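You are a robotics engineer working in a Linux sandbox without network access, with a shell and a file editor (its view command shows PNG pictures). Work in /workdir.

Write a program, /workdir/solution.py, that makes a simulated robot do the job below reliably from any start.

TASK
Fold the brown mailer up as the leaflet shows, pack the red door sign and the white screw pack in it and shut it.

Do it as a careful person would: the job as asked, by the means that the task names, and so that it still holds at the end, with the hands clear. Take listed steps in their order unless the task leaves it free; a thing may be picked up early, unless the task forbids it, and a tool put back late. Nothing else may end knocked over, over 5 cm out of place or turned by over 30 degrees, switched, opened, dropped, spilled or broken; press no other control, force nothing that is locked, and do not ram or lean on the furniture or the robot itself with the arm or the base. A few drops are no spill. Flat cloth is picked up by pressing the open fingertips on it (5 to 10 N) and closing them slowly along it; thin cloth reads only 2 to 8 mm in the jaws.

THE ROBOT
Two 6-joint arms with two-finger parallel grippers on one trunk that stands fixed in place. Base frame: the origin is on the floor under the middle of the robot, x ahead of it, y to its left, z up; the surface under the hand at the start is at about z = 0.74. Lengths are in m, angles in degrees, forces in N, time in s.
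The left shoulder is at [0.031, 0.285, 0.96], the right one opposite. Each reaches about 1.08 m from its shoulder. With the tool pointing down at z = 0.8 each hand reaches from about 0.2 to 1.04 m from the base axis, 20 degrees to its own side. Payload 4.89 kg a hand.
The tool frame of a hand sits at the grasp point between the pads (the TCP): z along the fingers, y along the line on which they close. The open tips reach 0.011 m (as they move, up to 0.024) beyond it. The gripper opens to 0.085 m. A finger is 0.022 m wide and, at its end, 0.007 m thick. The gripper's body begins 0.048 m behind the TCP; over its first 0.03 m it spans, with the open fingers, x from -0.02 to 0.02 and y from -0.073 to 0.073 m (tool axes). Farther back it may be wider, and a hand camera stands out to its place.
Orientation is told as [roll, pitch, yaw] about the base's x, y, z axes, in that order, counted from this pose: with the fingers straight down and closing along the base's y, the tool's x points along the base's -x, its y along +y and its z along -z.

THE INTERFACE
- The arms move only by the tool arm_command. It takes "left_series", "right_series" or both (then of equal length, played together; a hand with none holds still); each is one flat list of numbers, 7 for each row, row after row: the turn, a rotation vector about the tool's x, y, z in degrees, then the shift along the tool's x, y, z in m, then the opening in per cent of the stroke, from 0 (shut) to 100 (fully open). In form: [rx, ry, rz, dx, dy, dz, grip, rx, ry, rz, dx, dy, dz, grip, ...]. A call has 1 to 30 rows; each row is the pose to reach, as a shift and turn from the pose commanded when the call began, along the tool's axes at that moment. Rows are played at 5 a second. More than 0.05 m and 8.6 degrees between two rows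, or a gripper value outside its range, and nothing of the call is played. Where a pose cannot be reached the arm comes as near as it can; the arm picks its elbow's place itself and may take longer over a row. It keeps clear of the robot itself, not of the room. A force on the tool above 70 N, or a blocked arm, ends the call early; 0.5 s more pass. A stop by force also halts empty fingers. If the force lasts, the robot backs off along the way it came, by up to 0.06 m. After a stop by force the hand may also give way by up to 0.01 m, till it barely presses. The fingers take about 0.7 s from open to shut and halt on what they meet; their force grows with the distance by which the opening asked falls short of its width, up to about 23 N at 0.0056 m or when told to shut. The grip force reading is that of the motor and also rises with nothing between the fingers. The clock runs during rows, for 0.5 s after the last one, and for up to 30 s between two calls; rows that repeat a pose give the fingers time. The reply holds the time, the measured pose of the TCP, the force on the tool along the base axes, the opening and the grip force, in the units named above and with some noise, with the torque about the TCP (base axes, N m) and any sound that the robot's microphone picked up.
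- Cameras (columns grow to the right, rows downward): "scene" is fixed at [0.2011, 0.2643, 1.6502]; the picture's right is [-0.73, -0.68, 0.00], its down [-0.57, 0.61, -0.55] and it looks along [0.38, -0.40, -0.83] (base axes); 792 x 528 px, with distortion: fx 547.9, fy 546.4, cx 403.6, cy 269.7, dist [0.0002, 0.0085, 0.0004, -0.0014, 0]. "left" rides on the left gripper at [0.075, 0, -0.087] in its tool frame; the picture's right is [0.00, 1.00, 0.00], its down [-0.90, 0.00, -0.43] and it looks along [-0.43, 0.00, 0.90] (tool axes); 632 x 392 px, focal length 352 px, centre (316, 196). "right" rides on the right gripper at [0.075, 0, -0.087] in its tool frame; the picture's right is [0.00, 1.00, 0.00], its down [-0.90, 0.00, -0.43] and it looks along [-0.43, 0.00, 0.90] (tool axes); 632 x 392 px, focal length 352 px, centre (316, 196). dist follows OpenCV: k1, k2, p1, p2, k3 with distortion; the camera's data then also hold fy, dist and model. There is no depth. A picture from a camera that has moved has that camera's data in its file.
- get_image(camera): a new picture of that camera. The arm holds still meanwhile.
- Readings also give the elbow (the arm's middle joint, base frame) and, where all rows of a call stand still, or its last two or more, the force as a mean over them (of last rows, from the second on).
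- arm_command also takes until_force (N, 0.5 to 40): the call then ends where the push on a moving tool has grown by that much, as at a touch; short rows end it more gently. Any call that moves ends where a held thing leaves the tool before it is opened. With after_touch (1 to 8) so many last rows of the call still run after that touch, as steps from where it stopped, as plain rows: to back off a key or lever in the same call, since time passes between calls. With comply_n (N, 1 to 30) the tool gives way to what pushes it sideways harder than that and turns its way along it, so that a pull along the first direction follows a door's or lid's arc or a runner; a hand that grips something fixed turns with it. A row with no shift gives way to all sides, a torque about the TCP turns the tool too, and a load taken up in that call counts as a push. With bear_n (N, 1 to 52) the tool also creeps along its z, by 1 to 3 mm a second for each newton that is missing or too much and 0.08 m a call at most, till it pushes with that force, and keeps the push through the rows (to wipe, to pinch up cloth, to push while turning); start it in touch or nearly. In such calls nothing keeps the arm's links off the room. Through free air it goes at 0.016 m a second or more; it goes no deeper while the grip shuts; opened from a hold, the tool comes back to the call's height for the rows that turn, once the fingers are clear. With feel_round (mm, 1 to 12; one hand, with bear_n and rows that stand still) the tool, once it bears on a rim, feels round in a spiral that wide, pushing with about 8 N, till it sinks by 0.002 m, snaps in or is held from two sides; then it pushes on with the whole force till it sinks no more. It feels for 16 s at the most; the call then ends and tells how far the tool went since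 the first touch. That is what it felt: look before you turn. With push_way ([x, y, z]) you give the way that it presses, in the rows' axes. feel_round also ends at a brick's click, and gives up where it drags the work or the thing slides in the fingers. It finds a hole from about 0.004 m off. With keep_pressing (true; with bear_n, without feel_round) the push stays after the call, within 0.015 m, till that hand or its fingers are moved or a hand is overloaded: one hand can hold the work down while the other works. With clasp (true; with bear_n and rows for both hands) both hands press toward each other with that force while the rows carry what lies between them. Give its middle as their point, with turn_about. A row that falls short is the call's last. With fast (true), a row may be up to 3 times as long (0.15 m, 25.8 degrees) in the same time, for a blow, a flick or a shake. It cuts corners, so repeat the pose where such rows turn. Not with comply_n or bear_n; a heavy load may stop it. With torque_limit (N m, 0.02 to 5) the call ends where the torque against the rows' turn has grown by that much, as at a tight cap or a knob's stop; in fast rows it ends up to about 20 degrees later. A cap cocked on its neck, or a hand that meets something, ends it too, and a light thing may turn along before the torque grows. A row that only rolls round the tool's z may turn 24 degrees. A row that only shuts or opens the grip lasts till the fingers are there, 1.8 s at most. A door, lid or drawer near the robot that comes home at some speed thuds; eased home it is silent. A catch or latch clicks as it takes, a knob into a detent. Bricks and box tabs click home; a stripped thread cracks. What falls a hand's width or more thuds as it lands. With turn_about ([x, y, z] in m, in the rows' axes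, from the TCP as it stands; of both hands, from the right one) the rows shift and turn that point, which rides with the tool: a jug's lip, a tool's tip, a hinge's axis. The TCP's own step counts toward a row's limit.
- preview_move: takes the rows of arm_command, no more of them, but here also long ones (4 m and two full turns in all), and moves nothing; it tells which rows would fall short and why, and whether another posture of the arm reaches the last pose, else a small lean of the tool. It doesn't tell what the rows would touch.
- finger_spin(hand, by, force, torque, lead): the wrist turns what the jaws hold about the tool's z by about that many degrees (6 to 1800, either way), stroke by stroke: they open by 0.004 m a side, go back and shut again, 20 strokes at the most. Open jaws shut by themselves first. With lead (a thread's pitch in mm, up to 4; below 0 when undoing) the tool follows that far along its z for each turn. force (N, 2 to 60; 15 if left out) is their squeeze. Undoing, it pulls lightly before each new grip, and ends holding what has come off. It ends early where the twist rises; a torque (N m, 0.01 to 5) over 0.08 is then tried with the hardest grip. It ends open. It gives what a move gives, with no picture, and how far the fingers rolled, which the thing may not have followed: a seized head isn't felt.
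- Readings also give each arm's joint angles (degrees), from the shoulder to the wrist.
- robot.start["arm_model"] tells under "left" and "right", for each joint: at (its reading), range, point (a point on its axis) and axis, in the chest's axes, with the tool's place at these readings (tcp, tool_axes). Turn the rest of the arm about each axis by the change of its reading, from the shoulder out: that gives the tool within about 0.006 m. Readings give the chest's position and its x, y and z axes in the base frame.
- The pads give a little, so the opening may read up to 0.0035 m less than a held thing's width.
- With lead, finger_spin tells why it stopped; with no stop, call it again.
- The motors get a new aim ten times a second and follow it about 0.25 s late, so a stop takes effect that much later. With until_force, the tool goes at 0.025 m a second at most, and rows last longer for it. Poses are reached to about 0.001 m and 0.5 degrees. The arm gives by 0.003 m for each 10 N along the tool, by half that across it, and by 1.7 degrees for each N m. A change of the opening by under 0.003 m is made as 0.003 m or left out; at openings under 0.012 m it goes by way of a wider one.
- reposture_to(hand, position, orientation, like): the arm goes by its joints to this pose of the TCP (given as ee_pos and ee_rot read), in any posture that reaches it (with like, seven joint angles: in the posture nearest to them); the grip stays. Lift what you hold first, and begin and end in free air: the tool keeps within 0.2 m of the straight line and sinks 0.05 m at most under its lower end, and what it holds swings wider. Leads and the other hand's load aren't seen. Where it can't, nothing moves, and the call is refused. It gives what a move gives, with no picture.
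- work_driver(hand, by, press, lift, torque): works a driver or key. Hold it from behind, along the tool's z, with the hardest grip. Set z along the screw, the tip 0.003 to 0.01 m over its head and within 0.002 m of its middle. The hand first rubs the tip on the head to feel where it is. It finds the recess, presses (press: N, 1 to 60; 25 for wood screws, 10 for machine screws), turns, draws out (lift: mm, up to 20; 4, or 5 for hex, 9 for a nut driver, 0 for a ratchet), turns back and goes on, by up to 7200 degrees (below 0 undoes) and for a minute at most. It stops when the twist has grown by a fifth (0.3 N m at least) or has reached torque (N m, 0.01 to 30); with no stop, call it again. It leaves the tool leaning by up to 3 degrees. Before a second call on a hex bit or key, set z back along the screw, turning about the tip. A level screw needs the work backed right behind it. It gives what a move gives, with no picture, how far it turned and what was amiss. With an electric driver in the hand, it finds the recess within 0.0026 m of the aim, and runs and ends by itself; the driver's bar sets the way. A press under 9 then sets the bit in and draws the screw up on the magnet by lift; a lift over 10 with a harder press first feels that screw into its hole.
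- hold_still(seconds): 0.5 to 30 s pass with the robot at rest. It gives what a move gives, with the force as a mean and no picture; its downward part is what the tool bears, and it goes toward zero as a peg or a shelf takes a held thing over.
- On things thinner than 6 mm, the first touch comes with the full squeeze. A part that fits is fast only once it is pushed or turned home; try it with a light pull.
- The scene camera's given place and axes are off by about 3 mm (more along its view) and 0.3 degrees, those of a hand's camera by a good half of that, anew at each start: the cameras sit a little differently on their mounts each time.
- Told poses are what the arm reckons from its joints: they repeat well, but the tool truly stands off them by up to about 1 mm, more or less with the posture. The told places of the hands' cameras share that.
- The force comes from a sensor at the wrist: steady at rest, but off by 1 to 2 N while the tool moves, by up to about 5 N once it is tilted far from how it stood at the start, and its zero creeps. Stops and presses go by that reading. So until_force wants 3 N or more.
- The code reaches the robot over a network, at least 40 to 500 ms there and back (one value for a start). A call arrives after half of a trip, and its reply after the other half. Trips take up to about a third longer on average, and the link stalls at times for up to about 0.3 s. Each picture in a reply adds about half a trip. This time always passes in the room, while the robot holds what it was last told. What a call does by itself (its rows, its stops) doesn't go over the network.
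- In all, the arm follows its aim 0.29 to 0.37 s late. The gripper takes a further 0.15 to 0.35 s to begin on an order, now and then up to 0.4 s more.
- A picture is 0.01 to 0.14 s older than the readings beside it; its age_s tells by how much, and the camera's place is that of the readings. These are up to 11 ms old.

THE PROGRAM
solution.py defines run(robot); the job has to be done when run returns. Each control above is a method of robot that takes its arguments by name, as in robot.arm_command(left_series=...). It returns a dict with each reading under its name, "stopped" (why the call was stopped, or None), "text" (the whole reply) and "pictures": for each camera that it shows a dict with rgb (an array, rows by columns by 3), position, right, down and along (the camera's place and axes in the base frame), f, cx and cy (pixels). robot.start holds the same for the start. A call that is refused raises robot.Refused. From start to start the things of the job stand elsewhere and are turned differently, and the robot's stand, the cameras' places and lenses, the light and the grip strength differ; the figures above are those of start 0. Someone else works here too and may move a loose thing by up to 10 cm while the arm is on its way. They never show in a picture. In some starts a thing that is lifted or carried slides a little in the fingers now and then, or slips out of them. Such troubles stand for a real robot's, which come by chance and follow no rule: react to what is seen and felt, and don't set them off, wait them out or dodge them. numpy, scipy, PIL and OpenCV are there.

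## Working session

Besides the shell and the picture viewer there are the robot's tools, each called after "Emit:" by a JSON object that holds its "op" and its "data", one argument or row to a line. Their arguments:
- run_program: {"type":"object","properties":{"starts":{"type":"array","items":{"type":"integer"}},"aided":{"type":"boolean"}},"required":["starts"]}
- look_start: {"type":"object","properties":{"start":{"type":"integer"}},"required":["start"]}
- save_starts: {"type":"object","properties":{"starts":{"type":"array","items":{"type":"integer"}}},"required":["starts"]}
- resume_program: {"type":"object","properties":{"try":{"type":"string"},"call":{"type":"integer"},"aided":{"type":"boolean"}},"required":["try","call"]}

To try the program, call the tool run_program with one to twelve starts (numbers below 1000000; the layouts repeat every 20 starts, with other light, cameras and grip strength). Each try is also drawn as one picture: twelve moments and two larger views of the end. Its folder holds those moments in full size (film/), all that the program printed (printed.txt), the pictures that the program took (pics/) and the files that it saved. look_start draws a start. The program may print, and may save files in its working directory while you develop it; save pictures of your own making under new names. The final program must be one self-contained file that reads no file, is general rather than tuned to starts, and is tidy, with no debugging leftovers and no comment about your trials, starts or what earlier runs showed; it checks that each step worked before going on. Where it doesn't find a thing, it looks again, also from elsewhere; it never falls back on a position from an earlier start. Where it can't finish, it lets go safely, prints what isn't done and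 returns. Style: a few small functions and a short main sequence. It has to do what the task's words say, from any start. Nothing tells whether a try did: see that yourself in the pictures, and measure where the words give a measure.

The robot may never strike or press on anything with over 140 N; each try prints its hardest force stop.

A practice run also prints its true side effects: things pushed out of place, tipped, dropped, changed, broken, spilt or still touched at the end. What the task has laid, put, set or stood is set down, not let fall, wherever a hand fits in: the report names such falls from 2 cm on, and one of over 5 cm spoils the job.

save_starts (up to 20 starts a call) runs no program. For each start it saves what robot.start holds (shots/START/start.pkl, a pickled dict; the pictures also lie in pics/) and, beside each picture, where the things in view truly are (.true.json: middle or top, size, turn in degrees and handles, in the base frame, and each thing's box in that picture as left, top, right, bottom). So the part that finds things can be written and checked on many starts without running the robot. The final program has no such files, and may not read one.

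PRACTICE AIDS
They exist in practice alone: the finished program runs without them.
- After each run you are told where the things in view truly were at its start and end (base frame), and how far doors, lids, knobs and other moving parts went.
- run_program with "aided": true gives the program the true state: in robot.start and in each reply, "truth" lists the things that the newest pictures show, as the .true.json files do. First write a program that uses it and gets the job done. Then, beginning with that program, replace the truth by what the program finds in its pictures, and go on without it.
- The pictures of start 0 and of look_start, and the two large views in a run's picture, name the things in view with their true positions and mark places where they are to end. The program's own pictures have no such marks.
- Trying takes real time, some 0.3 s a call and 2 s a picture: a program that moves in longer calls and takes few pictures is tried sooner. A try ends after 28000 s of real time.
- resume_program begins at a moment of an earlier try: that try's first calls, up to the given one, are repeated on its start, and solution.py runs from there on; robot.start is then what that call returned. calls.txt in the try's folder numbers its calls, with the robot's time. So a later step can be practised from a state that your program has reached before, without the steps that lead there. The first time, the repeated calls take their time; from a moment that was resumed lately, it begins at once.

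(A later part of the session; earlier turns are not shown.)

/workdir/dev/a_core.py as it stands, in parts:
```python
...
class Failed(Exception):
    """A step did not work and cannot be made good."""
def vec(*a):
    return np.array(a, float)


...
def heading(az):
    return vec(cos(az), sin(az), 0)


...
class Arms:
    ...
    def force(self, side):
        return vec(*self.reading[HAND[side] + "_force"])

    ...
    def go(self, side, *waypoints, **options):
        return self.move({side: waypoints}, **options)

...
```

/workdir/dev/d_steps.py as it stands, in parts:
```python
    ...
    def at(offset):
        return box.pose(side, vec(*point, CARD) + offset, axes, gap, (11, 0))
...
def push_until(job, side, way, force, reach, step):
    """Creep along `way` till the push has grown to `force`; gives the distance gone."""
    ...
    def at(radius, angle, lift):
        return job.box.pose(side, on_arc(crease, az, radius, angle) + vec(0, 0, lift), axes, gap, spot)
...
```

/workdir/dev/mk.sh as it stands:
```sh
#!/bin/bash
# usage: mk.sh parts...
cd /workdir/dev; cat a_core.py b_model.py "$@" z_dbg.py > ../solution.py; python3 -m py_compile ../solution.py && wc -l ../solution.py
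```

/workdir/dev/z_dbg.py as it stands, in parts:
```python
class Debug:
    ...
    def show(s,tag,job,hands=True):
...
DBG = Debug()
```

```bash
cd /workdir/dev; cat d_steps.py; cat m_truth.py; cat z_dbg.py; cat r1.py; cat r2.py; ls /workdir/runs
```

```text
# ---------------------------------------------------------------- folding

def on_arc(crease, az, radius, angle):
    """Point on the outer face of a panel that extends toward `az` when flat and is folded by `angle`."""
    return (vec(*crease, MID) + heading(az) * (radius * cos(angle) + MID * sin(angle))
            + vec(0, 0, radius * sin(angle) - MID * cos(angle)))


def park(job, *sides):
    """Raise the hands and set them beside the mailer."""
    paths = {}
    for side in sides:
        p, axes, gap = job.arms.aim[side]
        rest = job.box.pose(side, (260, -40, 200), attitude(), gap)
        paths[side] = [(vec(p[0], p[1], max(p[2], job.box.origin[2] + 100)), axes, gap), rest]
    job.arms.move(paths)


@contextmanager
def held_down(job, side, point, axes, gap, force, way_in=(0, 0, 100)):
    """Press the card on the table with one hand while the other works."""
    arms, box = job.arms, job.box

    def at(offset):
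        return box.pose(side, vec(*point, CARD) + offset, axes, gap, (11, 0))
    arms.go(side, at(way_in), at((0, 0, 0.7 * way_in[2])), at((0, 0, 8)))
    free = arms.force(side)
    arms.go(side, at((0, 0, 0)), at((0, 0, -force / 2.6)), step=4)
    DBG.show("hold", job)  #DBG
    if (arms.force(side) - free)[2] < force / 2:
        raise Failed("the holding hand does not bear on the card")
    yield
    arms.go(side, at((0, 0, -5)), at((0, 0, 3)), at((0, 0, 0.7 * way_in[2])), at(way_in), step=25)


def push_until(job, side, way, force, reach, step):
    """Creep along `way` till the push has grown to `force`; gives the distance gone."""
    arms, gone, push = job.arms, 0, 0
    free = arms.force(side)
    while push < 0.85 * force:
        stride = step if push < 2 else np.clip((force - push) / 3.5, 0.5, 3)
        gone += stride
        if gone > reach:
            raise Failed("nothing was felt where the card should be")
        arms.go(side, arms.shifted(side, way * stride))
        push = (free - arms.force(side)) @ way
    return gone


def kink(job, side, crease, az, length):
    """Lift a flat panel by the grip of a pad on its edge, so that it stays raised and a finger gets under it."""
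    arms, axes, gap = job.arms, attitude(12 * cos(az), 12 * sin(az), 0 if az else -90), 56
    spot = (0, np.sign(axes[:, 1] @ heading(az)) * gap / 2)

    def at(radius, angle, lift):
        return job.box.pose(side, on_arc(crease, az, radius, angle) + vec(0, 0, lift), axes, gap, spot)
    arms.go(side, *[at(length + 4, 0, lift) for lift in (100, 20, 8, 3, 2, 2)])
    floor = 2 - push_until(job, side, vec(0, 0, -1), 1.8, 5, 0.8)
    radius = length + 4 - push_until(job, side, -job.box.axes @ (heading(az) * (side, 1, 1)), 9.5, 14, 2)
    DBG.show("edge", job)  #DBG
    arms.go(side, *[at(radius - 1.4 * min(a / 8, 1), a, floor) for a in (*57 * np.linspace(0, 1, 25)[1:] ** 1.3, *[57] * 6)])
    DBG.show("kinked", job)  #DBG
    arms.go(side, at(radius + 4, 49, 0), at(radius + 14, 35, 0), at(radius + 14, 35, 40), step=10)
    DBG.show("released", job)  #DBG


def sweep(job, side, way_in, way_out, step=10):
    """Fold a panel far over along these poses and give the crease time to take its set."""
    job.arms.go(side, *way_in, step=step)
    DBG.show("swept", job)  #DBG
    job.arms.wait(6)
    job.arms.go(side, *way_out, step=1.5 * step)
    DBG.show("released", job)  #DBG


def slide(job, x, y, yaw):
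    """Press on both side flaps and draw the mailer over the table to this place."""
    arms, box = job.arms, job.box

    def both(frame, h):
        return {side: frame.pose(side, (182, 0, CARD + h), attitude(15, 0, 0), 85, (11, 0)) for side in HAND}
    start, goal = vec(*box.origin, box.yaw), vec(x, y, box.origin[2], yaw)
    for step, stations in ((40, [both(box, 120), both(box, 8)]), (4, [both(box, 0), both(box, -4)]),
                           (8, [both(Frame(*start + (goal - start) * t), -4) for t in np.linspace(0, 1, 9)]),
                           (10, [both(Frame(*goal), 30)])):
        arms.move({side: [station[side] for station in stations] for side in HAND}, step)
        DBG.show('slide', job)  #DBG


def raise_front(job):
    def at(angle, radius=44):
        lean = attitude(np.interp(angle, (60, 120), (0, 18)), np.interp(angle, (60, 120), (-28, -21.4)))
        return job.box.pose(1, on_arc((25, -59), -90, radius, angle), lean, 0, (-11, 0))
    with held_down(job, -1, (-12, 64), attitude(30, 0, 0), 85, 40):
        kink(job, 1, (25, -59), -90, 58.6)
        job.arms.go(1, job.box.pose(1, (25, -140, 70), attitude(0, -28), 0, (-11, 0)), at(10, 80))
        sweep(job, 1, [at(a) for a in (17, 30, 50, 70, 90, 110, 130, 142, 152)], [at(a) for a in (135, 115, 95, 70)])
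        job.arms.go(1, job.arms.shifted(1, vec(0, 0, 60)))
    park(job, 1, -1)


def lift_tuck(job):
    with held_down(job, -1, (10, 122), attitude(32, -8.5, -15), 85, 40):
        kink(job, 1, (0, 232.4), 90, 52.2)
        job.arms.go(1, job.box.pose(1, (170, 220, 150), attitude(0, 0, 0), 56))


def raise_back(job):
    """Get under the raised tuck flap and fold the back wall far over by it."""
    def at(angle, extra=0):
        point = on_arc((20, 59), 90, 209 + extra, angle)
        return job.box.pose(1, point, attitude(0, np.interp(angle, (60, 160), (18, -10))), 0, (11, 0))
    with held_down(job, -1, (180, 0), attitude(20, 0, 0), 85, 38):
        job.arms.go(1, job.box.pose(1, (200, 240, 150), attitude()), at(14, 28), at(3, 18))
        for a in (1, 10, 20, 30, 42, 55, 70, 85, 100, 112, 124, 136, 148):  #DBG
            job.arms.go(1, at(a), step=16); DBG.show('back%d' % a, job)  #DBG
        sweep(job, 1, [at(a) for a in (153, 160)], [at(a) for a in (148, 136, 124, 112, 100, 85, 70)], 16)
        job.arms.go(1, job.box.pose(1, (220, 170, 200), attitude()))
    park(job, 1, -1)


def fold_ear(job, side, end):
    """Fold the front (`end` -1) or back (+1) ear of a side in. It is pushed low down, or the wall would give way."""
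    outs, backs = ((50, 48, 42, 21), (0, 0, 0, -21)) if end > 0 else ((18, 32, 40, 24), (-18, -15, 0, 14))

    def at(angle, h, radius=40):
        out, back, off = (np.interp(angle, (0, 45, 90, 155), values) for values in (outs, backs, (12, 11, 6, 11)))
        point = vec(95, 59 * end, h) + radius * heading(-end * angle) + off * heading(end * (90 - angle))
        return job.box.pose(side, point, attitude(out, back))
    job.arms.go(side, at(-15, 90, 100), at(-25, 30, 72), at(-25, 12))
    sweep(job, side, [at(a, np.interp(a, (100, 148), (12, 8))) for a in (0, 20, 40, 60, 80, 100, 120, 135, 148)],
          [at(a, 8) for a in (135, 120, 100, 80, 60)])
    job.arms.go(side, at(60, 50, 70))


def fold_ears(job, side):
    with held_down(job, -side, (180, 0), attitude(20, 0, 0), 85, 38):
        for end in (1, -1):
            fold_ear(job, side, end)
    park(job, 1, -1)


def roll_side(job, side):
    """Raise a side wall, roll its inner wall over the ears and pinch it till the tabs are in their slots."""
    arms, box = job.arms, job.box

    def at(u, h, lean, gap):
        """Pose by the tip of the finger that is nearer to the mailer's middle."""
        return box.pose(side, (u, -8, h), attitude(lean, -7), gap, (0, gap / 2))
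    with held_down(job, -side, (40, -2), attitude(22, -2, 0), 0, 30, (40, -40, 100)):
        kink(job, side, (98.3, 0), 0, 121.7)
        arms.go(side, at(240, 100, 30, 0), at(232, 10, 30, 0))
        for w in [(206, 12, 30, 0), (187, 48, 30, 0), (171, 70, 30, 0), (148, 85, 30, 80), (122, 92, 30, 80), (95, 92, 30, 80),
                  (81, 88, 30, 80), (67, 79, 30, 80), (56, 65, 28, 80), (56, 62, 24, 48), (57, 52, 19, 45), (62, 41, 13, 39),
                  (71, 31, 6, 29), (81, 26, 0, 19), (88, 24, 0, 13)]:
            arms.go(side, at(*w), step=8); DBG.show('roll', job)  #DBG
        arms.go(side, at(95, 24, 0, 0)); DBG.show('shut', job)  #DBG
        arms.go(side, at(95, 17, 0, 0), step=3); DBG.show('down', job)  #DBG
        arms.go(side, at(82, 24, 0, 26)); DBG.show('open', job)  #DBG
        arms.go(side, at(82, 100, 0, 26))
    park(job, 1, -1)


class Job:
    def __init__(self, robot):
        self.robot, self.arms = robot, Arms(robot)
        DBG.upd(robot.start)
        self.box = DBG.frame() if 'brown mailer' in DBG.T else None

    def picture(self, cam):
        r = self.robot.get_image(camera=cam); DBG.upd(r)
        return r["pictures"][cam]

    def look(self, side=1):
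        if self.box is None:
            self.picture('scene'); self.box = DBG.frame()
        self.arms.go(side, self.box.pose(side, (40, -60, 300), attitude(0, -22), self.arms.aim[side][2]))
        self.picture(HAND[side]); self.box = DBG.frame()
        DBG.show('look', self)


class Debug:
    """practice only"""
    T = {}; seen = []; job = None; last = {}
    NAMES = {'front wall':'front','back wall':'back','tuck flap':'tuck','lid':'lid'}
    def log(s,*a):
        with open('log.txt','a') as f: print(*a,file=f)
    def short(s,n):
        n=n.replace('brown mailer ','')
        return s.NAMES.get(n,n.replace(' lid wing',' wing').replace(' wall top',' top').replace(' wall',''))
    def upd(s,r):
        if 'truth' in r:
            for t in r['truth']: s.T[s.short(t['name'])]=t
            s.seen=[s.short(t['name']) for t in r['truth']]
    def reply(s,arms,rows):
        s.upd(arms.reading)
        ex=[l[:150] for l in arms.reading['text'].split('\n') if not l.startswith(('clock','left_','right_','chest','left joints','right joints')) and 'as much as was asked' not in l and 'so far' not in l]
        if ex: s.log('   !',ex)
    def folds(s): return {n:s.T[n]['now'] for n in s.seen if 'now' in s.T[n]}
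    def frame(s):
        m=s.T['brown mailer']; c=vec(*m['centre'])*1000; yaw=m['yaw']
        ns=[n for n in s.seen if n in PANELS and PANELS[n][0]=='floor' and n in s.T]
        pl=placed_panels({n:t['now'] for n,t in s.T.items() if 'now' in t})
        CEN={'front':(0,-59),'back':(0,59),'lid':(0,118),'tuck':(0,232.4)}
        for sd,h in HAND.items(): CEN.update({h+' outer':(sd*98.3,0),h+' top':(sd*157.4,0),h+' inner':(sd*164.1,0),h+' front ear':(sd*95,-89.2),h+' back ear':(sd*95,89.2)})
        P=[vec(0,0,0)];Q=[c]
        for n in s.seen:
            if n in CEN and (PANELS[n][0]=='floor' or PANELS[n][0] in s.seen) and abs(s.T[n]['pivot'][2]-.7415)<.002:
                P.append(pl[n][0]@vec(*CEN[n],MID)+pl[n][1]);Q.append(vec(*s.T[n]['pivot'])*1000)
        P=np.array(P)@[1,1j,0];Q=np.array(Q)@[1,1j,0]
        if len(P)>2:
            y=np.degrees(np.angle(((Q-Q.mean())*np.conj(P-P.mean())).sum())); yaw=float(np.clip(y,yaw-.5,yaw+.5))
        o=(Q-P*np.exp(1j*np.radians(yaw))).mean()
        return Frame(o.real,o.imag,740,yaw)
    def show(s,tag,job,hands=True):
        if 'brown mailer' not in s.T: return
        f=job.box; a=job.arms; o=[tag,'t%.0f'%a.reading['clock']]
        if hands:
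            for sd in (-1,1):
                p,R,g=a.measured(sd); o.append('%s%s F%s g%.1f'%(HAND[sd][0].upper(),f.local(p+R[:,2]*tip_reach(g)).round(1).tolist(),(a.force(sd)@f.axes).round(1).tolist(),g))
        t=s.frame(); o.append('| d%s %.1f%s'%(f.local(t.origin)[:2].round(1).tolist(),t.yaw-f.yaw,' TILT%s'%s.T['brown mailer']['tilt'] if s.T['brown mailer']['tilt'] else ''))
        o.append(' '.join('%s=%.0f'%(''.join(w[0] for w in n.split()) if ' ' in n else n,v) for n,v in sorted(s.folds().items()) if abs(v)>0.9 and abs(v-s.last.get(n,999))>0.6)); s.last={**s.last,**{n:v for n,v in s.folds().items() if abs(v-s.last.get(n,999))>0.6}}
        s.log(' '.join(o).replace(', ',','))


DBG = Debug()


def run(robot):
    job = Job(robot)
    park(job, -1, 1)
    job.look()
    raise_back(job)
    job.look()
    park(job, 1)
    slide(job, 550, job.box.origin[1], -90)
    park(job, -1, 1)
    job.look()
    park(job, 1)
    for side in (1, -1):
        fold_ears(job, side)
        job.box = DBG.frame()
    job.look()
    park(job, 1)
    for side in (1, -1):
        roll_side(job, side)
        job.look()
        park(job, 1)


def run(robot):
    job = Job(robot)
    job.look(); park(job, 1)
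    for side in (1, -1):
        roll_side(job, side)
        job.look()
        park(job, 1)
002_start3
003_start3
004_start3
005_start3
006_start3
007_start3
008_start3
009_start3
010_start3
011_start3
012_start3
013_start3
014_start3
015_start3
016_start3
017_start3
018_start3
019_start2
019_start3
020_start3
021_start3
022_start3
023_start3
024_start3
025_start3
026_start3
027_start3
028_start3
029_start3
```

```bash
cd /workdir/runs; ls 029_start3 028_start3; head -12 029_start3/log.txt; echo; head -30 028_start3/log.txt; echo; head -30 024_start3/log.txt
```

```text
028_start3:
calls.txt
film
film.png
log.txt
pics
printed.txt
solution.py

029_start3:
calls.txt
film
film.png
log.txt
pics
printed.txt
solution.py
look t262 L[-259.7,-40.3,199.4] F[-0.0,0.2,-0.5] g0.0 R[40.6,-59.6,300.0] F[0.7,2.2,0.6] g84.8 | d[0.0,0.0] 0.0 front=82 lbe=86 lfe=88 lt=-1 lid=9 rbe=87 rfe=87 tuck=27
hold t272 L[-30.7,-2.0,6.8] F[-2.6,-6.4,26.9] g0.0 R[260.0,-40.4,199.4] F[0.8,0.6,0.9] g84.8 | d[0.2,-0.3] -0.2 back=76
edge t280 L[-30.7,-1.7,6.8] F[-2.8,-5.8,27.0] g0.0 R[192.5,-0.1,6.8] F[9.2,0.1,2.6] g57.2 | d[0.2,-0.1] -0.3 ri=1 rt=-1
kinked t287 L[-30.7,-1.5,6.8] F[-2.7,-5.3,26.6] g0.0 R[135.4,-0.1,105.0] F[0.5,0.5,0.7] g55.9 | d[0.3,0.0] -0.4 ro=1
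released t290 L[-30.7,-1.4,6.8] F[-2.3,-5.0,26.5] g0.0 R[181.0,-0.3,121.1] F[-0.1,0.9,0.1] g55.9 | d[0.1,0.1] -0.4 ri=-1
roll t294 L[-30.7,-1.2,7.1] F[-2.1,-4.9,26.6] g0.0 R[205.2,-8.6,10.5] F[0.6,0.7,0.4] g0.0 | d[0.2,0.0] -0.4 
roll t296 L[-30.7,-1.2,7.1] F[-2.1,-4.9,26.4] g0.0 R[186.6,-8.5,46.9] F[0.3,0.5,0.3] g0.0 | d[0.2,0.0] -0.4 
roll t297 L[-30.6,-1.1,7.1] F[-2.2,-4.8,26.5] g0.0 R[170.4,-8.0,68.5] F[-0.2,0.6,0.0] g0.0 | d[0.2,0.0] -0.4 
roll t299 L[-30.6,-1.1,7.1] F[-2.2,-4.6,26.3] g0.0 R[182.2,-7.1,63.6] F[-0.0,0.9,1.2] g80.1 | d[0.2,0.2] -0.3 
roll t301 L[-30.6,-1.1,7.1] F[-1.9,-4.8,26.1] g0.0 R[155.7,-6.7,70.8] F[-0.1,0.4,0.3] g80.1 | d[0.2,0.2] -0.3 
roll t302 L[-30.6,-1.0,7.1] F[-1.8,-4.5,25.9] g0.0 R[128.8,-6.9,70.8] F[0.8,0.7,0.5] g80.1 | d[0.2,0.2] -0.3 
roll t304 L[-30.6,-1.0,7.1] F[-1.4,-4.2,26.4] g0.0 R[115.0,-7.0,66.3] F[0.1,0.8,0.8] g80.1 | d[0.3,0.2] -0.3 

look t262 L[-259.7,-40.3,199.4] F[-0.0,0.2,-0.5] g0.0 R[40.6,-59.6,300.0] F[0.7,2.2,0.6] g84.8 | d[0.0,0.0] 0.0 front=82 lbe=86 lfe=88 lt=-1 lid=9 rbe=87 rfe=87 tuck=27
hold t272 L[-30.7,-2.1,6.8] F[-2.7,-6.1,27.0] g0.0 R[260.0,-40.6,199.2] F[0.2,0.3,1.1] g84.8 | d[0.2,-0.3] -0.2 back=76
floor 0.7 edge 217.37154972628406
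1 (5, 0, 0, 1, (0.7, 2.2, 4.3)) F0 [11.9 -0.3  2.1] tip [220.5  -0.5   0.4] -> edge h 15.6 of 16.0 [0.1, 7.5, 7.6] [ 8.3 -0.3  2. ]
1 (5, 0, 0, 2, (0.7, 2.2, 4.3)) F0 [11.1  1.1  1.7] tip [2.206e+02 1.000e-01 3.000e-01] -> edge h 17.7 of 16.0 [-0.0, 8.7, 8.7] [9.9 1.1 2.4]
1 (5, 0, 0, 1, (0.5, 1, 1.5)) F0 [11.6 -0.8  1.6] tip [220.5   0.    0.3] -> edge h 16.5 of 16.0 [0.3, 7.8, 7.7] [ 8.3 -0.2  1.3]
1 (5, 0, 0, 2, (4, 8, 12)) F0 [11.8 -1.   2.3] tip [ 2.203e+02 -2.000e-01  3.000e-01] -> edge h 17.1 of 16.0 [-0.0, 8.3, 8.5] [10.  -1.2  2.4]
1 (5, 1.5, 0, 1, (0.7, 2.2, 4.3)) F0 [ 6.7 -0.3  2.1] tip [2.206e+02 1.000e-01 4.000e-01] -> edge h 16.7 of 16.0 [3.0, 5.2, 4.9] [6.2 2.3 0.7]
1 (5, 1.5, 0, 2, (0.7, 2.2, 4.3)) F0 [8.2 0.2 2.2] tip [2.205e+02 1.000e-01 3.000e-01] -> edge h 16.6 of 16.0 [1.7, 6.4, 6.3] [8.4 0.3 1. ]
1 (5, -1.5, 0, 1, (0.7, 2.2, 4.3)) F0 [15.   0.6  1.1] tip [2.202e+02 1.000e-01 5.000e-01] -> edge h 17.4 of 16.0 [-0.0, 8.4, 8.7] [11.   1.6  2.5]
1 (0, 0, 0, 1, (0.7, 2.2, 4.3)) F0 [4.7 0.  7.7] tip [218.5   0.6   2.8] -> edge h -0.0 of 16.0 [0.0, -0.3, 0.3] [0.4 0.4 0. ]
   ! ['stopped in row 5 (right hand): the held thing left the tool; the commanded pose is now the measured one']
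1 (-4, 0, 0, 1, (0.7, 2.2, 4.3)) F0 [ 1.8 -2.7 10.6] tip [ 2.177e+02 -2.000e-01  3.200e+00] -> edge h 0.3 of 16.0 [0.0, -0.2, 0.5] [0.5 0.4 0.5]
1 (10, 0, 0, 1, (0.7, 2.2, 4.3)) F0 [ 7.  -0.6  1.7] tip [2.202e+02 1.000e-01 9.000e-01] -> edge h 16.4 of 16.0 [2.3, 5.7, 5.5] [5.4 1.6 0.6]
1 (16, 0, 0, 1, (0.7, 2.2, 4.3)) F0 [7.1 1.5 1.8] tip [220.    0.7   1.4] -> edge h 17.4 of 16.0 [4.0, 4.5, 4.2] [5.3 1.8 0.8]
1 (24, 0, 0, 1, (0.7, 2.2, 4.3)) F0 [ 6.2 -1.1  5.1] tip [220.1   0.3   2. ] -> edge h 15.7 of 16.0 [3.5, 4.2, 3.9] [4.6 0.5 0.4]
1 (5, 0, -1.5, 1, (0.7, 2.2, 4.3)) F0 [ 8.7 -0.4  3. ] tip [2.204e+02 2.000e-01 5.000e-01] -> edge h 16.6 of 14.5 [1.9, 6.3, 6.0] [ 7.1 -0.7  1.3]
1 (16, 1.5, 0, 1, (4, 8, 12)) F0 [3.7 0.3 2.2] tip [2.205e+02 1.000e-01 1.300e+00] -> edge h 16.5 of 16.0 [4.7, 3.4, 3.0] [3.4 0.4 0.2]
1 (5, 0, 0, 1, (0.7, 2.2, 4.3)) F0 [8.8 0.3 0.5] tip [ 2.206e+02 -2.000e-01  7.000e-01] -> edge h 17.1 of 16.0 [1.5, 6.9, 6.7] [ 5.7 -0.1  1.3]
hold t376 L[-259.8,-40.0,200.1] F[0.1,1.0,-1.0] g0.0 R[30.3,-1.7,6.3] F[0.8,-6.4,28.6] g0.0 | d[0.2,0.8] -0.3 
floor -0.9000000000000004 edge 215.62828184792465
-1 (5, 0, 0, 1, (0.7, 2.2, 4.3)) F0 [-12.8   0.8   3.3] tip [-220.3    0.9    0.9] -> edge h 14.3 of 16.0 [-0.0, 6.9, 7.1] [-9.3  1.8  0.5]
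-1 (5, 0, 0, 2, (0.7, 2.2, 4.3)) F0 [-12.   -0.8   3.4] tip [-220.1    1.     0.8] -> edge h 16.4 of 16.0 [-0.0, 7.9, 8.2] [-12.    1.6   0.3]
-1 (5, 0, 0, 1, (0.5, 1, 1.5)) F0 [-10.7   0.5   3.9] tip [-220.    1.    1.] -> edge h 15.8 of 16.0 [1.2, 6.5, 6.4] [-9.1  1.6  0.1]
-1 (5, 0, 0, 2, (4, 8, 12)) F0 [-11.    0.8   3.7] tip [-220.     1.     0.8] -> edge h 15.5 of 16.0 [-0.0, 7.5, 7.7] [-11.1   1.7   0.2]
-1 (5, 1.5, 0, 1, (0.7, 2.2, 4.3)) F0 [-7.1  2.   2.9] tip [-220.2    1.6    0.9] -> edge h 15.5 of 16.0 [3.1, 4.5, 4.2] [-5.7  2.9 -0.2]
-1 (5, 1.5, 0, 2, (0.7, 2.2, 4.3)) F0 [-8.2  0.7  3.6] tip [-219.9    1.3    1.2] -> edge h 15.3 of 16.0 [2.0, 5.5, 5.3] [-8.8  0.9 -1. ]
-1 (5, -1.5, 0, 1, (0.7, 2.2, 4.3)) F0 [-14.7   0.8   3.7] tip [-219.9    1.2    0.9] -> edge h 15.5 of 16.0 [-0.0, 7.5, 7.7] [-11.3   0.6   0.5]
   ! ['stopped in row 6 (left hand): the held thing left the tool; the commanded pose is now the measured one']
-1 (0, 0, 0, 1, (0.7, 2.2, 4.3)) F0 [-12.4  -1.    6.2] tip [-220.3    1.3    1.3] -> edge h 3.4 of 16.0 [0.7, 0.9, 1.0] [ 0.2  0.2 -0.5]

look t262 L[-259.7,-40.3,199.4] F[-0.0,0.2,-0.5] g0.0 R[40.6,-59.6,300.0] F[0.7,2.2,0.6] g84.8 | d[0.0,0.0] 0.0 front=82 lbe=86 lfe=88 lt=-1 lid=9 rbe=87 rfe=87 tuck=27
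hold t272 L[-30.7,-2.1,6.8] F[-2.7,-6.1,27.0] g0.0 R[260.0,-40.6,199.2] F[0.2,0.3,1.1] g84.8 | d[0.2,-0.3] -0.2 back=76
above t274 L[-30.6,-2.0,6.8] F[-2.7,-5.8,27.0] g0.0 R[196.4,-0.8,3.4] F[0.4,0.1,1.3] g55.9 | d[0.2,-0.1] -0.3 ri=1 rt=-1
floor 0.7 t276 L[-30.6,-2.0,6.8] F[-2.3,-5.5,26.9] g0.0 R[196.4,-0.2,2.8] F[0.3,0.8,5.0] g55.9 | d[0.2,-0.1] -0.3 
edge 121.0 t280 L[-30.6,-1.9,6.8] F[-2.7,-5.6,26.8] g0.0 R[192.6,-0.6,2.9] F[7.3,2.4,2.2] g56.7 | d[0.2,-0.1] -0.3 
y1 t282 L[-30.6,-1.8,6.8] F[-2.8,-5.6,27.1] g0.0 R[192.5,-0.6,2.9] F[7.4,2.6,2.0] g56.7 | d[0.2,-0.1] -0.3 
y2 t283 L[-30.6,-1.8,6.8] F[-3.3,-5.1,26.7] g0.0 R[192.3,-0.5,3.3] F[9.5,0.9,1.1] g56.7 | d[0.2,0.0] -0.4 
y3 t284 L[-30.7,-1.8,6.8] F[-2.7,-5.2,26.9] g0.0 R[192.4,-0.4,4.6] F[6.6,1.4,0.8] g56.7 | d[0.2,0.0] -0.4 
y4 t285 L[-30.7,-1.8,6.8] F[-3.1,-5.1,26.9] g0.0 R[192.2,-0.2,5.8] F[9.1,1.0,1.0] g56.7 | d[0.2,0.0] -0.4 rt=1
y6 t286 L[-30.7,-1.7,6.8] F[-3.1,-5.4,26.5] g0.0 R[192.2,-0.2,7.6] F[6.6,1.5,1.1] g56.7 | d[0.2,0.0] -0.4 ri=2 rt=2
y8 t288 L[-30.7,-1.7,6.8] F[-3.1,-5.0,27.1] g0.0 R[192.1,-0.4,9.4] F[9.0,0.6,1.4] g56.7 | d[0.2,0.0] -0.4 ri=3 rt=3
y11 t289 L[-30.7,-1.7,6.8] F[-3.4,-4.8,26.8] g0.0 R[191.3,-0.4,13.3] F[8.8,0.2,1.4] g56.7 | d[-0.0,0.1] -0.4 ri=5 rt=5
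y15 t290 L[-30.8,-1.6,6.8] F[-3.3,-4.7,26.8] g0.0 R[190.5,-0.3,16.8] F[8.2,0.0,1.6] g56.7 | d[-0.0,0.1] -0.4 ri=7 rt=7
y20 t291 L[-30.8,-1.6,6.8] F[-3.0,-4.8,26.7] g0.0 R[189.6,-0.3,21.7] F[7.0,-0.4,1.3] g56.7 | d[-0.0,0.0] -0.4 ri=8 rt=8
y26 t293 L[-30.8,-1.6,6.8] F[-3.5,-4.6,26.6] g0.0 R[187.4,-0.2,27.6] F[7.0,1.5,1.4] g56.7 | d[-0.0,0.0] -0.4 ri=11 rt=11
y33 t294 L[-30.8,-1.6,6.8] F[-3.5,-4.4,26.6] g0.0 R[185.7,-0.3,34.2] F[6.5,1.7,1.9] g56.7 | d[0.1,-0.0] -0.5 ri=12 ro=4 rt=12
y40 t295 L[-30.8,-1.4,6.9] F[-3.0,-4.6,26.6] g0.0 R[182.4,-0.2,40.7] F[6.8,2.0,2.6] g56.7 | d[0.1,-0.0] -0.5 ri=14 ro=5 rt=14
rel t297 L[-30.8,-1.4,6.9] F[-3.4,-4.1,26.6] g0.0 R[195.9,-0.2,84.4] F[0.4,0.4,0.4] g55.9 | d[-0.1,0.1] -0.4 
hold t309 L[-260.5,-41.3,201.5] F[-0.4,0.8,-0.6] g0.0 R[28.6,-2.0,6.4] F[0.7,-6.8,31.1] g0.0 | d[-0.4,0.1] -0.4 
above t312 L[-198.7,-0.5,5.1] F[0.4,0.2,-0.4] g56.4 R[28.6,-1.9,6.4] F[0.5,-6.6,31.1] g0.0 | d[-0.3,0.0] -0.4 
floor -0.9 t315 L[-198.2,0.0,3.3] F[0.3,-2.4,3.6] g56.4 R[28.6,-1.8,6.4] F[0.2,-6.1,30.8] g0.0 | d[-0.3,0.2] -0.3 
edge 55.6 t320 L[-192.1,0.0,3.0] F[-10.5,1.0,2.0] g58.0 R[28.7,-1.5,6.4] F[1.0,-5.8,31.1] g0.0 | d[-0.3,0.2] -0.3 
y1 t322 L[-192.1,0.0,3.0] F[-11.6,1.7,0.1] g58.0 R[28.7,-1.5,6.4] F[1.2,-5.8,31.2] g0.0 | d[-0.2,0.3] -0.2 
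y2 t323 L[-192.0,-0.1,3.8] F[-11.3,2.2,-0.5] g58.0 R[28.8,-1.4,6.4] F[1.6,-6.0,31.1] g0.0 | d[-0.2,0.3] -0.2 
y3 t324 L[-192.0,-0.1,3.8] F[-11.3,1.8,-0.3] g58.0 R[28.8,-1.4,6.4] F[1.6,-5.7,30.8] g0.0 | d[-0.2,0.3] -0.2 
y4 t325 L[-191.8,0.0,5.8] F[-9.1,0.3,-0.8] g57.7 R[28.9,-1.4,6.4] F[1.7,-5.6,31.0] g0.0 | d[-0.2,0.7] -0.2 lt=1
y6 t327 L[-191.9,-0.1,6.9] F[-9.4,0.4,-0.4] g57.7 R[28.8,-1.5,6.2] F[2.0,-5.2,30.5] g0.0 | d[-0.2,0.7] -0.2 li=2 lt=2
y8 t328 L[-191.4,-0.2,9.0] F[-10.2,2.4,0.2] g57.7 R[28.8,-1.5,6.2] F[2.0,-5.4,30.7] g0.0 | d[-0.2,0.7] -0.2 li=3 lt=3
y11 t329 L[-191.1,-0.1,12.1] F[-9.9,3.0,0.0] g57.7 R[29.0,-1.5,6.2] F[2.0,-5.4,30.8] g0.0 | d[0.1,0.7] -0.2 li=4 lt=4
y15 t330 L[-190.4,-0.3,15.8] F[-10.4,0.3,0.3] g57.7 R[29.0,-1.4,6.2] F[2.0,-4.8,30.8] g0.0 | d[0.1,0.7] -0.2 li=6 lt=6
```

```bash
cd /workdir/runs; sed -n 98,130p 029_start3/calls.txt | cut -c1-260; ls /workdir/runs/028_start3/*.py 2>/dev/null; ls /workdir
```

```text
98 253.5 s arm_command
99 255.7 s arm_command
100 259.1 s arm_command
101 261.4 s arm_command
102 262.4 s arm_command
103 262.6 s get_image
104 265.2 s arm_command
105 270.0 s arm_command
106 271.9 s arm_command
107 274.5 s arm_command
108 276.3 s arm_command
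109 277.4 s arm_command
110 278.4 s arm_command
111 279.4 s arm_command
112 280.4 s arm_command
113 287.2 s arm_command
114 290.0 s arm_command
115 292.1 s arm_command
116 293.7 s arm_command
117 295.7 s arm_command
118 297.3 s arm_command
119 299.1 s arm_command
120 300.7 s arm_command
121 302.5 s arm_command
122 303.7 s arm_command
123 305.1 s arm_command
124 306.5 s arm_command
125 307.9 s arm_command
126 309.6 s arm_command
127 311.2 s arm_command
128 312.8 s arm_command
129 314.4 s arm_command
130 316.1 s arm_command
/workdir/runs/028_start3/solution.py
__pycache__
dev
pics
runs
shots
solution.py
start0
```

```bash
cd /workdir/runs; sed -n '/^def trial/,$p' 028_start3/solution.py | sed -n '1,/^class Debug/p' | head -60; grep -n "def " 028_start3/solution.py | tail -20
```

```text
def trials(job, side, sets):
    arms, gap = job.arms, 56
    def at(u, h, lean):
        return job.box.pose(side, (u, 0, h), attitude(lean, 0, -90), gap, (0, -gap / 2))
    H = HAND[side]
    with held_down(job, -side, (40, -2), attitude(22, -2, 0), 0, 30, (40, -40, 100)):
        arms.go(side, *[at(225, lift, 5) for lift in (100, 20, 8, 3, 1.5, 1.5)])
        floor = 1.5 - push_until(job, side, vec(0, 0, -1), 1.8, 5, 0.8)
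        edge = 225 - push_until(job, side, -job.box.axes @ vec(side, 0, 0), 12, 14, 2)
        DBG.log('floor', floor, 'edge', edge)
        arms.go(side, at(227, 3, 5))
        for lean, du, dh, sag, ys in sets:
            arms.go(side, at(226, 4, lean), at(226, floor + dh, lean), at(226, floor + dh, lean), at(222, floor + dh, lean), at(edge + du + 2, floor + dh, lean), at(edge + du, floor + dh, lean))
            f0 = arms.force(side) @ job.box.axes; p, R, g = arms.measured(side); z0 = job.box.local(p + R @ vec(0, -side * g / 2, tip_reach(g)))
            arms.go(side, *[at(edge + du - sag * y * y / 240, floor + dh + y, lean) for y in ys])
            a = [DBG.T[H + ' ' + n]['now'] for n in ('outer', 'top', 'inner')]
            y = 59.1 * sin(a[0]) + 6.7 * sin(a[0] + a[1]) + 55.9 * sin(sum(a))
            DBG.log(side, (lean, du, dh, sag, ys[:3]), 'F0', f0.round(1), 'tip', z0.round(1), '-> edge h %.1f of %.1f' % (y, ys[-1] + dh), a, (arms.force(side) @ job.box.axes).round(1))
            arms.go(side, at(227, ys[-1], lean))
        arms.go(side, at(227, 100, 5))
    park(job, 1, -1)


def run(robot):
    job = Job(robot)
    job.look(); park(job, 1)
    A = (0.7, 2.2, 4.3, 6.8, 9.7, 13, 16); S = (.5, 1, 1.5, 2, 2.5, 3, 4, 5, 6, 8, 10, 13, 16); Q = (4, 8, 12, 16)
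    sets = [(5, 0, 0, 1, A), (5, 0, 0, 2, A), (5, 0, 0, 1, S), (5, 0, 0, 2, Q), (5, 1.5, 0, 1, A), (5, 1.5, 0, 2, A), (5, -1.5, 0, 1, A),
            (0, 0, 0, 1, A), (-4, 0, 0, 1, A), (10, 0, 0, 1, A), (16, 0, 0, 1, A), (24, 0, 0, 1, A), (5, 0, -1.5, 1, A), (16, 1.5, 0, 1, Q), (5, 0, 0, 1, A)]
    trials(job, 1, sets)
    trials(job, -1, sets)


class Debug:
297:def raise_back(job):
299:    def at(angle, extra=0):
311:def fold_ear(job, side, end):
315:    def at(angle, h, radius=40):
325:def fold_ears(job, side):
332:def roll_side(job, side):
336:    def at(u, h, lean, gap):
354:    def __init__(self, robot):
359:    def picture(self, cam):
363:    def look(self, side=1):
371:def trials(job, side, sets):
373:    def at(u, h, lean):
394:def run(robot):
408:    def log(s,*a):
410:    def short(s,n):
413:    def upd(s,r):
417:    def reply(s,arms,rows):
421:    def folds(s): return {n:s.T[n]['now'] for n in s.seen if 'now' in s.T[n]}
422:    def frame(s):
437:    def show(s,tag,job,hands=True):
```

```bash
cd /workdir/dev; python3 - <<'E'
s=open('d_steps.py').read()
old=s[s.index("    arms.go(side, *[at(length + 4, 0, lift)"):s.index("def sweep")]
new='''    inward = -job.box.axes @ (heading(az) * (side, 1, 1))
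    arms.go(side, *[at(length + 4, 0, lift) for lift in (100, 20, 8, 3, 2, 2)])
    free = arms.force(side)
    floor = 2 - push_until(job, side, vec(0, 0, -1), 1.8, 5, 0.8)
    radius = length + 4 - push_until(job, side, inward, 9.5, 14, 2)
    DBG.show("edge", job)  #DBG
    for angles in ((0.5, 1.5, 3, 5, 7), (10, 13, 16, 19), (23, 27, 31, 35), (40, 45, 50, 54, 57, 57, 57, 57, 57)):
        arms.go(side, *[at(radius - 1.4 * min(a / 8, 1), a, floor) for a in angles])
        DBG.show("kink%d" % angles[-1], job)  #DBG
        if angles[-1] < 20 and (free - arms.force(side)) @ inward < 2.5:
            raise Failed("the edge slipped off the pad")
    arms.go(side, at(radius + 4, 49, 0), at(radius + 14, 35, 0), at(radius + 14, 35, 40), step=10)
    DBG.show("released", job)  #DBG


'''
s=s.replace(old,new)
open('d_steps.py','w').write(s)
E
./mk.sh d_steps.py m_truth.py r2.py
```

```text
429 ../solution.py
```

Emit:
{"op": "resume_program", "data": {
  "try": "023_start3",
  "call": 101,
  "aided": true
}}

```text
start 3: the program ran to its end; ended at 406 s after 83 calls; force stops 0; side effects: none; picture: runs/030_start3/film.png
truly, at the start (base frame, m): brown mailer middle [0.486, -0.084, 0.741], turned -88.0 degrees; red door sign middle [0.502, 0.289, 0.748], turned 66.0 degrees; brown mailer inside top [0.49, -0.084, 0.743], turned -88.0 degrees; white screw pack middle [0.503, -0.363, 0.748], turned -127.0 degrees; brown mailer right inner wall middle [0.491, -0.278, 0.741], turned to 0.0 degrees (shut 90.0, open 0.0); brown mailer right wall top middle [0.491, -0.245, 0.741], turned to 0.0 degrees (shut 90.0, open 0.0); brown mailer left lid wing middle [0.66, 0.029, 0.741], turned to 0.0 degrees (shut 90.0, open 0.0); brown mailer right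 outer wall middle [0.49, -0.212, 0.741], turned to -0.0 degrees (shut 90.0, open 0.0); brown mailer right back ear middle [0.577, -0.203, 0.741], turned to 0.0 degrees (shut 90.0, open 0.0); brown mailer left back ear middle [0.57, 0.039, 0.741], turned to 0.0 degrees (shut 90.0, open 0.0); brown mailer left inner wall middle [0.481, 0.109, 0.741], turned to 0.0 degrees (shut 90.0, open 0.0); brown mailer right front ear middle [0.402, -0.208, 0.741], turned to -0.0 degrees (shut 90.0, open 0.0); brown mailer right lid wing middle [0.666, -0.188, 0.741], turned to 0.0 degrees (shut 90.0, open 0.0); brown mailer left wall top middle [0.482, 0.076, 0.741], turned to 0.0 degrees (shut 90.0, open 0.0); brown mailer left outer wall middle [0.483, 0.044, 0.741], turned to -0.0 degrees (shut 90.0, open 0.0); orange t-shirt middle [0.647, -0.69, 0.775], its own corners (two of the hem, then the upper outer ends) [[0.567, -0.685, 0.742], [0.642, -0.667, 0.741], [0.664, -0.788, 0.741], [0.587, -0.617, 0.743]], the middle of its top edge [0.739, -0.742, 0.742], 17% lying open
truly, at the end (base frame, m): brown mailer middle [0.54, -0.086, 0.741], turned -90.0 degrees; red door sign middle [0.502, 0.289, 0.748], turned 66.0 degrees; brown mailer inside top [0.544, -0.086, 0.743], turned -90.0 degrees; white screw pack middle [0.503, -0.363, 0.748], turned -127.0 degrees; brown mailer right lid wing middle [0.618, -0.195, 0.857], turned to 0.1 degrees (shut 90.0, open 0.0); brown mailer left lid wing middle [0.619, 0.022, 0.857], turned to 0.1 degrees (shut 90.0, open 0.0); brown mailer right inner wall middle [0.539, -0.279, 0.742], turned to -0.9 degrees (shut 90.0, open 0.0); brown mailer left inner wall middle [0.541, 0.107, 0.742], turned to -1.6 degrees (shut 90.0, open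 0.0); brown mailer right wall top middle [0.54, -0.247, 0.742], turned to -0.9 degrees (shut 90.0, open 0.0); brown mailer left wall top middle [0.541, 0.075, 0.742], turned to -0.1 degrees (shut 90.0, open 0.0); brown mailer right front ear middle [0.505, -0.182, 0.772], turned to 87.1 degrees (shut 90.0, open 0.0); brown mailer left front ear middle [0.505, 0.01, 0.772], turned to 87.7 degrees (shut 90.0, open 0.0); brown mailer right outer wall middle [0.54, -0.214, 0.742], turned to 0.9 degrees (shut 90.0, open 0.0); brown mailer left outer wall middle [0.541, 0.042, 0.742], turned to 0.8 degrees (shut 90.0, open 0.0); brown mailer right back ear middle [0.58, -0.183, 0.775], turned to 86.5 degrees (shut 90.0, open 0.0); brown mailer left back ear middle [0.581, 0.01, 0.775], turned to 86.3 degrees (shut 90.0, open 0.0)
truly, parts that move: brown mailer right inner wall turns from 90 (shut) to 0 (open) degrees: 0 at the start, -1.3 to 12 on the way, -0.9 at the end; brown mailer right wall top turns from 90 (shut) to 0 (open) degrees: 0 at the start, -1.3 to 12.4 on the way, -0.9 at the end; brown mailer left lid wing turns from 90 (shut) to 0 (open) degrees: 0 at the start, 0 to 0.1 on the way, 0.1 at the end; brown mailer right outer wall turns from 90 (shut) to 0 (open) degrees: -0 at the start, -0 to 6.1 on the way, 0.9 at the end; brown mailer right back ear turns from 90 (shut) to 0 (open) degrees: 0 at the start, 0 to 86.6 on the way, 86.5 at the end; brown mailer left back ear turns from 90 (shut) to 0 (open) degrees: 0 at the start, 0 to 86.4 on the way, 86.3 at the end; brown mailer left inner wall turns from 90 (shut) to 0 (open) degrees: 0 at the start, -1.6 to 11.5 on the way, -1.6 at the end; brown mailer right front ear turns from 90 (shut) to 0 (open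) degrees: -0 at the start, -0 to 90.6 on the way, 87.1 at the end
```

```bash
cd /workdir/runs; grep -v "^roll" 030_start3/log.txt | cut -c1-200; cat 030_start3/printed.txt
```

```text
look t262 L[-259.7,-40.3,199.4] F[-0.0,0.2,-0.5] g0.0 R[40.6,-59.6,300.0] F[0.7,2.2,0.6] g84.8 | d[0.0,0.0] 0.0 front=82 lbe=86 lfe=88 lt=-1 lid=9 rbe=87 rfe=87 tuck=27
hold t272 L[-30.4,-1.9,6.8] F[-2.5,-6.1,27.1] g0.0 R[260.1,-40.8,199.3] F[0.5,0.7,0.9] g84.8 | d[0.2,-0.1] -0.4 back=76
edge t281 L[-30.4,-1.6,6.8] F[-2.3,-5.1,26.9] g0.0 R[192.5,-0.6,6.7] F[9.6,0.3,2.9] g57.2 | d[0.2,-0.1] -0.3 ri=1 rt=-1
kink7 t282 L[-30.4,-1.6,6.8] F[-2.4,-5.0,26.3] g0.0 R[190.5,-0.6,21.0] F[9.7,1.1,2.1] g57.2 | d[0.2,0.0] -0.4 ri=7 rt=7
kink19 t284 L[-30.4,-1.5,6.8] F[-2.5,-5.0,26.5] g0.0 R[183.7,-0.6,44.3] F[5.0,1.6,2.0] g56.4 | d[0.2,-0.0] -0.5 ri=12 ro=6 rt=12
kink35 t286 L[-30.5,-1.5,6.8] F[-3.0,-5.4,26.7] g0.0 R[167.9,-0.6,73.8] F[-0.0,1.3,0.5] g55.9 | d[0.2,0.0] -0.4 ri=-1 ro=1 rt=-1
kink57 t288 L[-30.4,-1.4,6.8] F[-2.3,-4.8,26.5] g0.0 R[135.6,-0.4,105.6] F[0.5,0.5,0.6] g55.9 | d[0.3,0.0] -0.4 
released t291 L[-30.4,-1.4,6.8] F[-2.4,-4.3,26.3] g0.0 R[180.6,0.1,122.0] F[0.4,0.2,0.6] g55.9 | d[0.1,0.1] -0.4 
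shut t319 L[-30.3,-0.8,6.9] F[0.2,-3.1,26.3] g0.0 R[94.6,-8.1,22.8] F[1.3,1.3,0.6] g3.1 | d[0.2,0.7] -0.5 rfe=90
down t320 L[-30.3,-0.7,6.9] F[0.1,-2.9,25.7] g0.0 R[94.4,-6.8,20.3] F[1.9,3.6,11.3] g3.1 | d[0.2,0.7] -0.5 front=85
open t322 L[-30.3,-0.7,6.9] F[0.0,-3.3,26.2] g0.0 R[94.4,-8.3,23.2] F[0.3,0.9,1.1] g26.0 | d[0.2,0.7] -0.5 rfe=87
look t331 L[-260.2,-43.0,200.8] F[-0.5,0.5,-0.5] g0.0 R[40.3,-59.0,299.3] F[0.6,2.2,0.5] g26.0 | d[0.0,0.0] 0.0 
hold t341 L[-260.1,-43.4,201.1] F[0.5,0.2,-1.0] g0.0 R[28.7,-1.9,6.3] F[1.0,-6.2,28.6] g0.0 | d[0.1,0.1] 0.1 
edge t352 L[-192.2,-0.3,7.2] F[-10.5,0.8,1.8] g57.7 R[28.7,-1.6,6.3] F[1.0,-5.1,27.9] g0.0 | d[0.1,0.8] 0.1 
kink7 t354 L[-190.2,-0.4,20.8] F[-9.7,0.4,0.6] g57.2 R[28.8,-1.5,6.3] F[1.4,-5.0,27.7] g0.0 | d[0.1,0.8] 0.1 li=7 lt=6
kink19 t355 L[-183.6,-0.3,44.6] F[-5.1,1.0,-0.5] g56.7 R[28.8,-1.5,6.3] F[1.2,-5.1,27.9] g0.0 | d[0.1,0.7] 0.2 li=12 lo=7 lt=12
kink35 t357 L[-167.5,-0.2,72.4] F[0.2,-0.3,-1.3] g55.9 R[28.9,-1.5,6.3] F[0.9,-4.6,28.1] g0.0 | d[0.1,0.8] 0.1 li=-2 lo=1
kink57 t360 L[-136.2,-0.7,103.6] F[-0.8,0.3,-0.9] g55.9 R[28.9,-1.3,6.3] F[0.8,-4.5,28.1] g0.0 | d[0.2,0.8] 0.1 
released t362 L[-179.7,-0.5,121.7] F[0.8,0.2,-1.8] g55.9 R[29.0,-1.2,6.3] F[0.7,-4.1,27.9] g0.0 | d[0.1,0.9] 0.1 
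shut t391 L[-95.7,-8.0,23.7] F[3.5,-1.3,-0.2] g3.1 R[28.8,-0.6,6.2] F[0.4,-2.1,27.9] g0.0 | d[-0.1,1.2] 0.2 lfe=89
down t392 L[-95.2,-6.8,21.8] F[1.8,2.1,10.1] g2.9 R[28.7,-0.6,6.2] F[0.4,-1.6,27.5] g0.0 | d[-0.2,1.2] 0.2 front=87
open t394 L[-96.2,-8.0,23.5] F[0.2,0.2,-0.9] g26.0 R[28.7,-0.6,6.2] F[0.5,-1.9,27.7] g0.0 | d[-0.2,1.2] 0.2 front=85 lfe=88
look t403 L[-260.5,-40.3,199.6] F[0.4,0.3,-1.2] g26.0 R[39.7,-61.1,299.9] F[1.0,1.6,0.3] g0.0 | d[0.0,0.0] 0.0 
```

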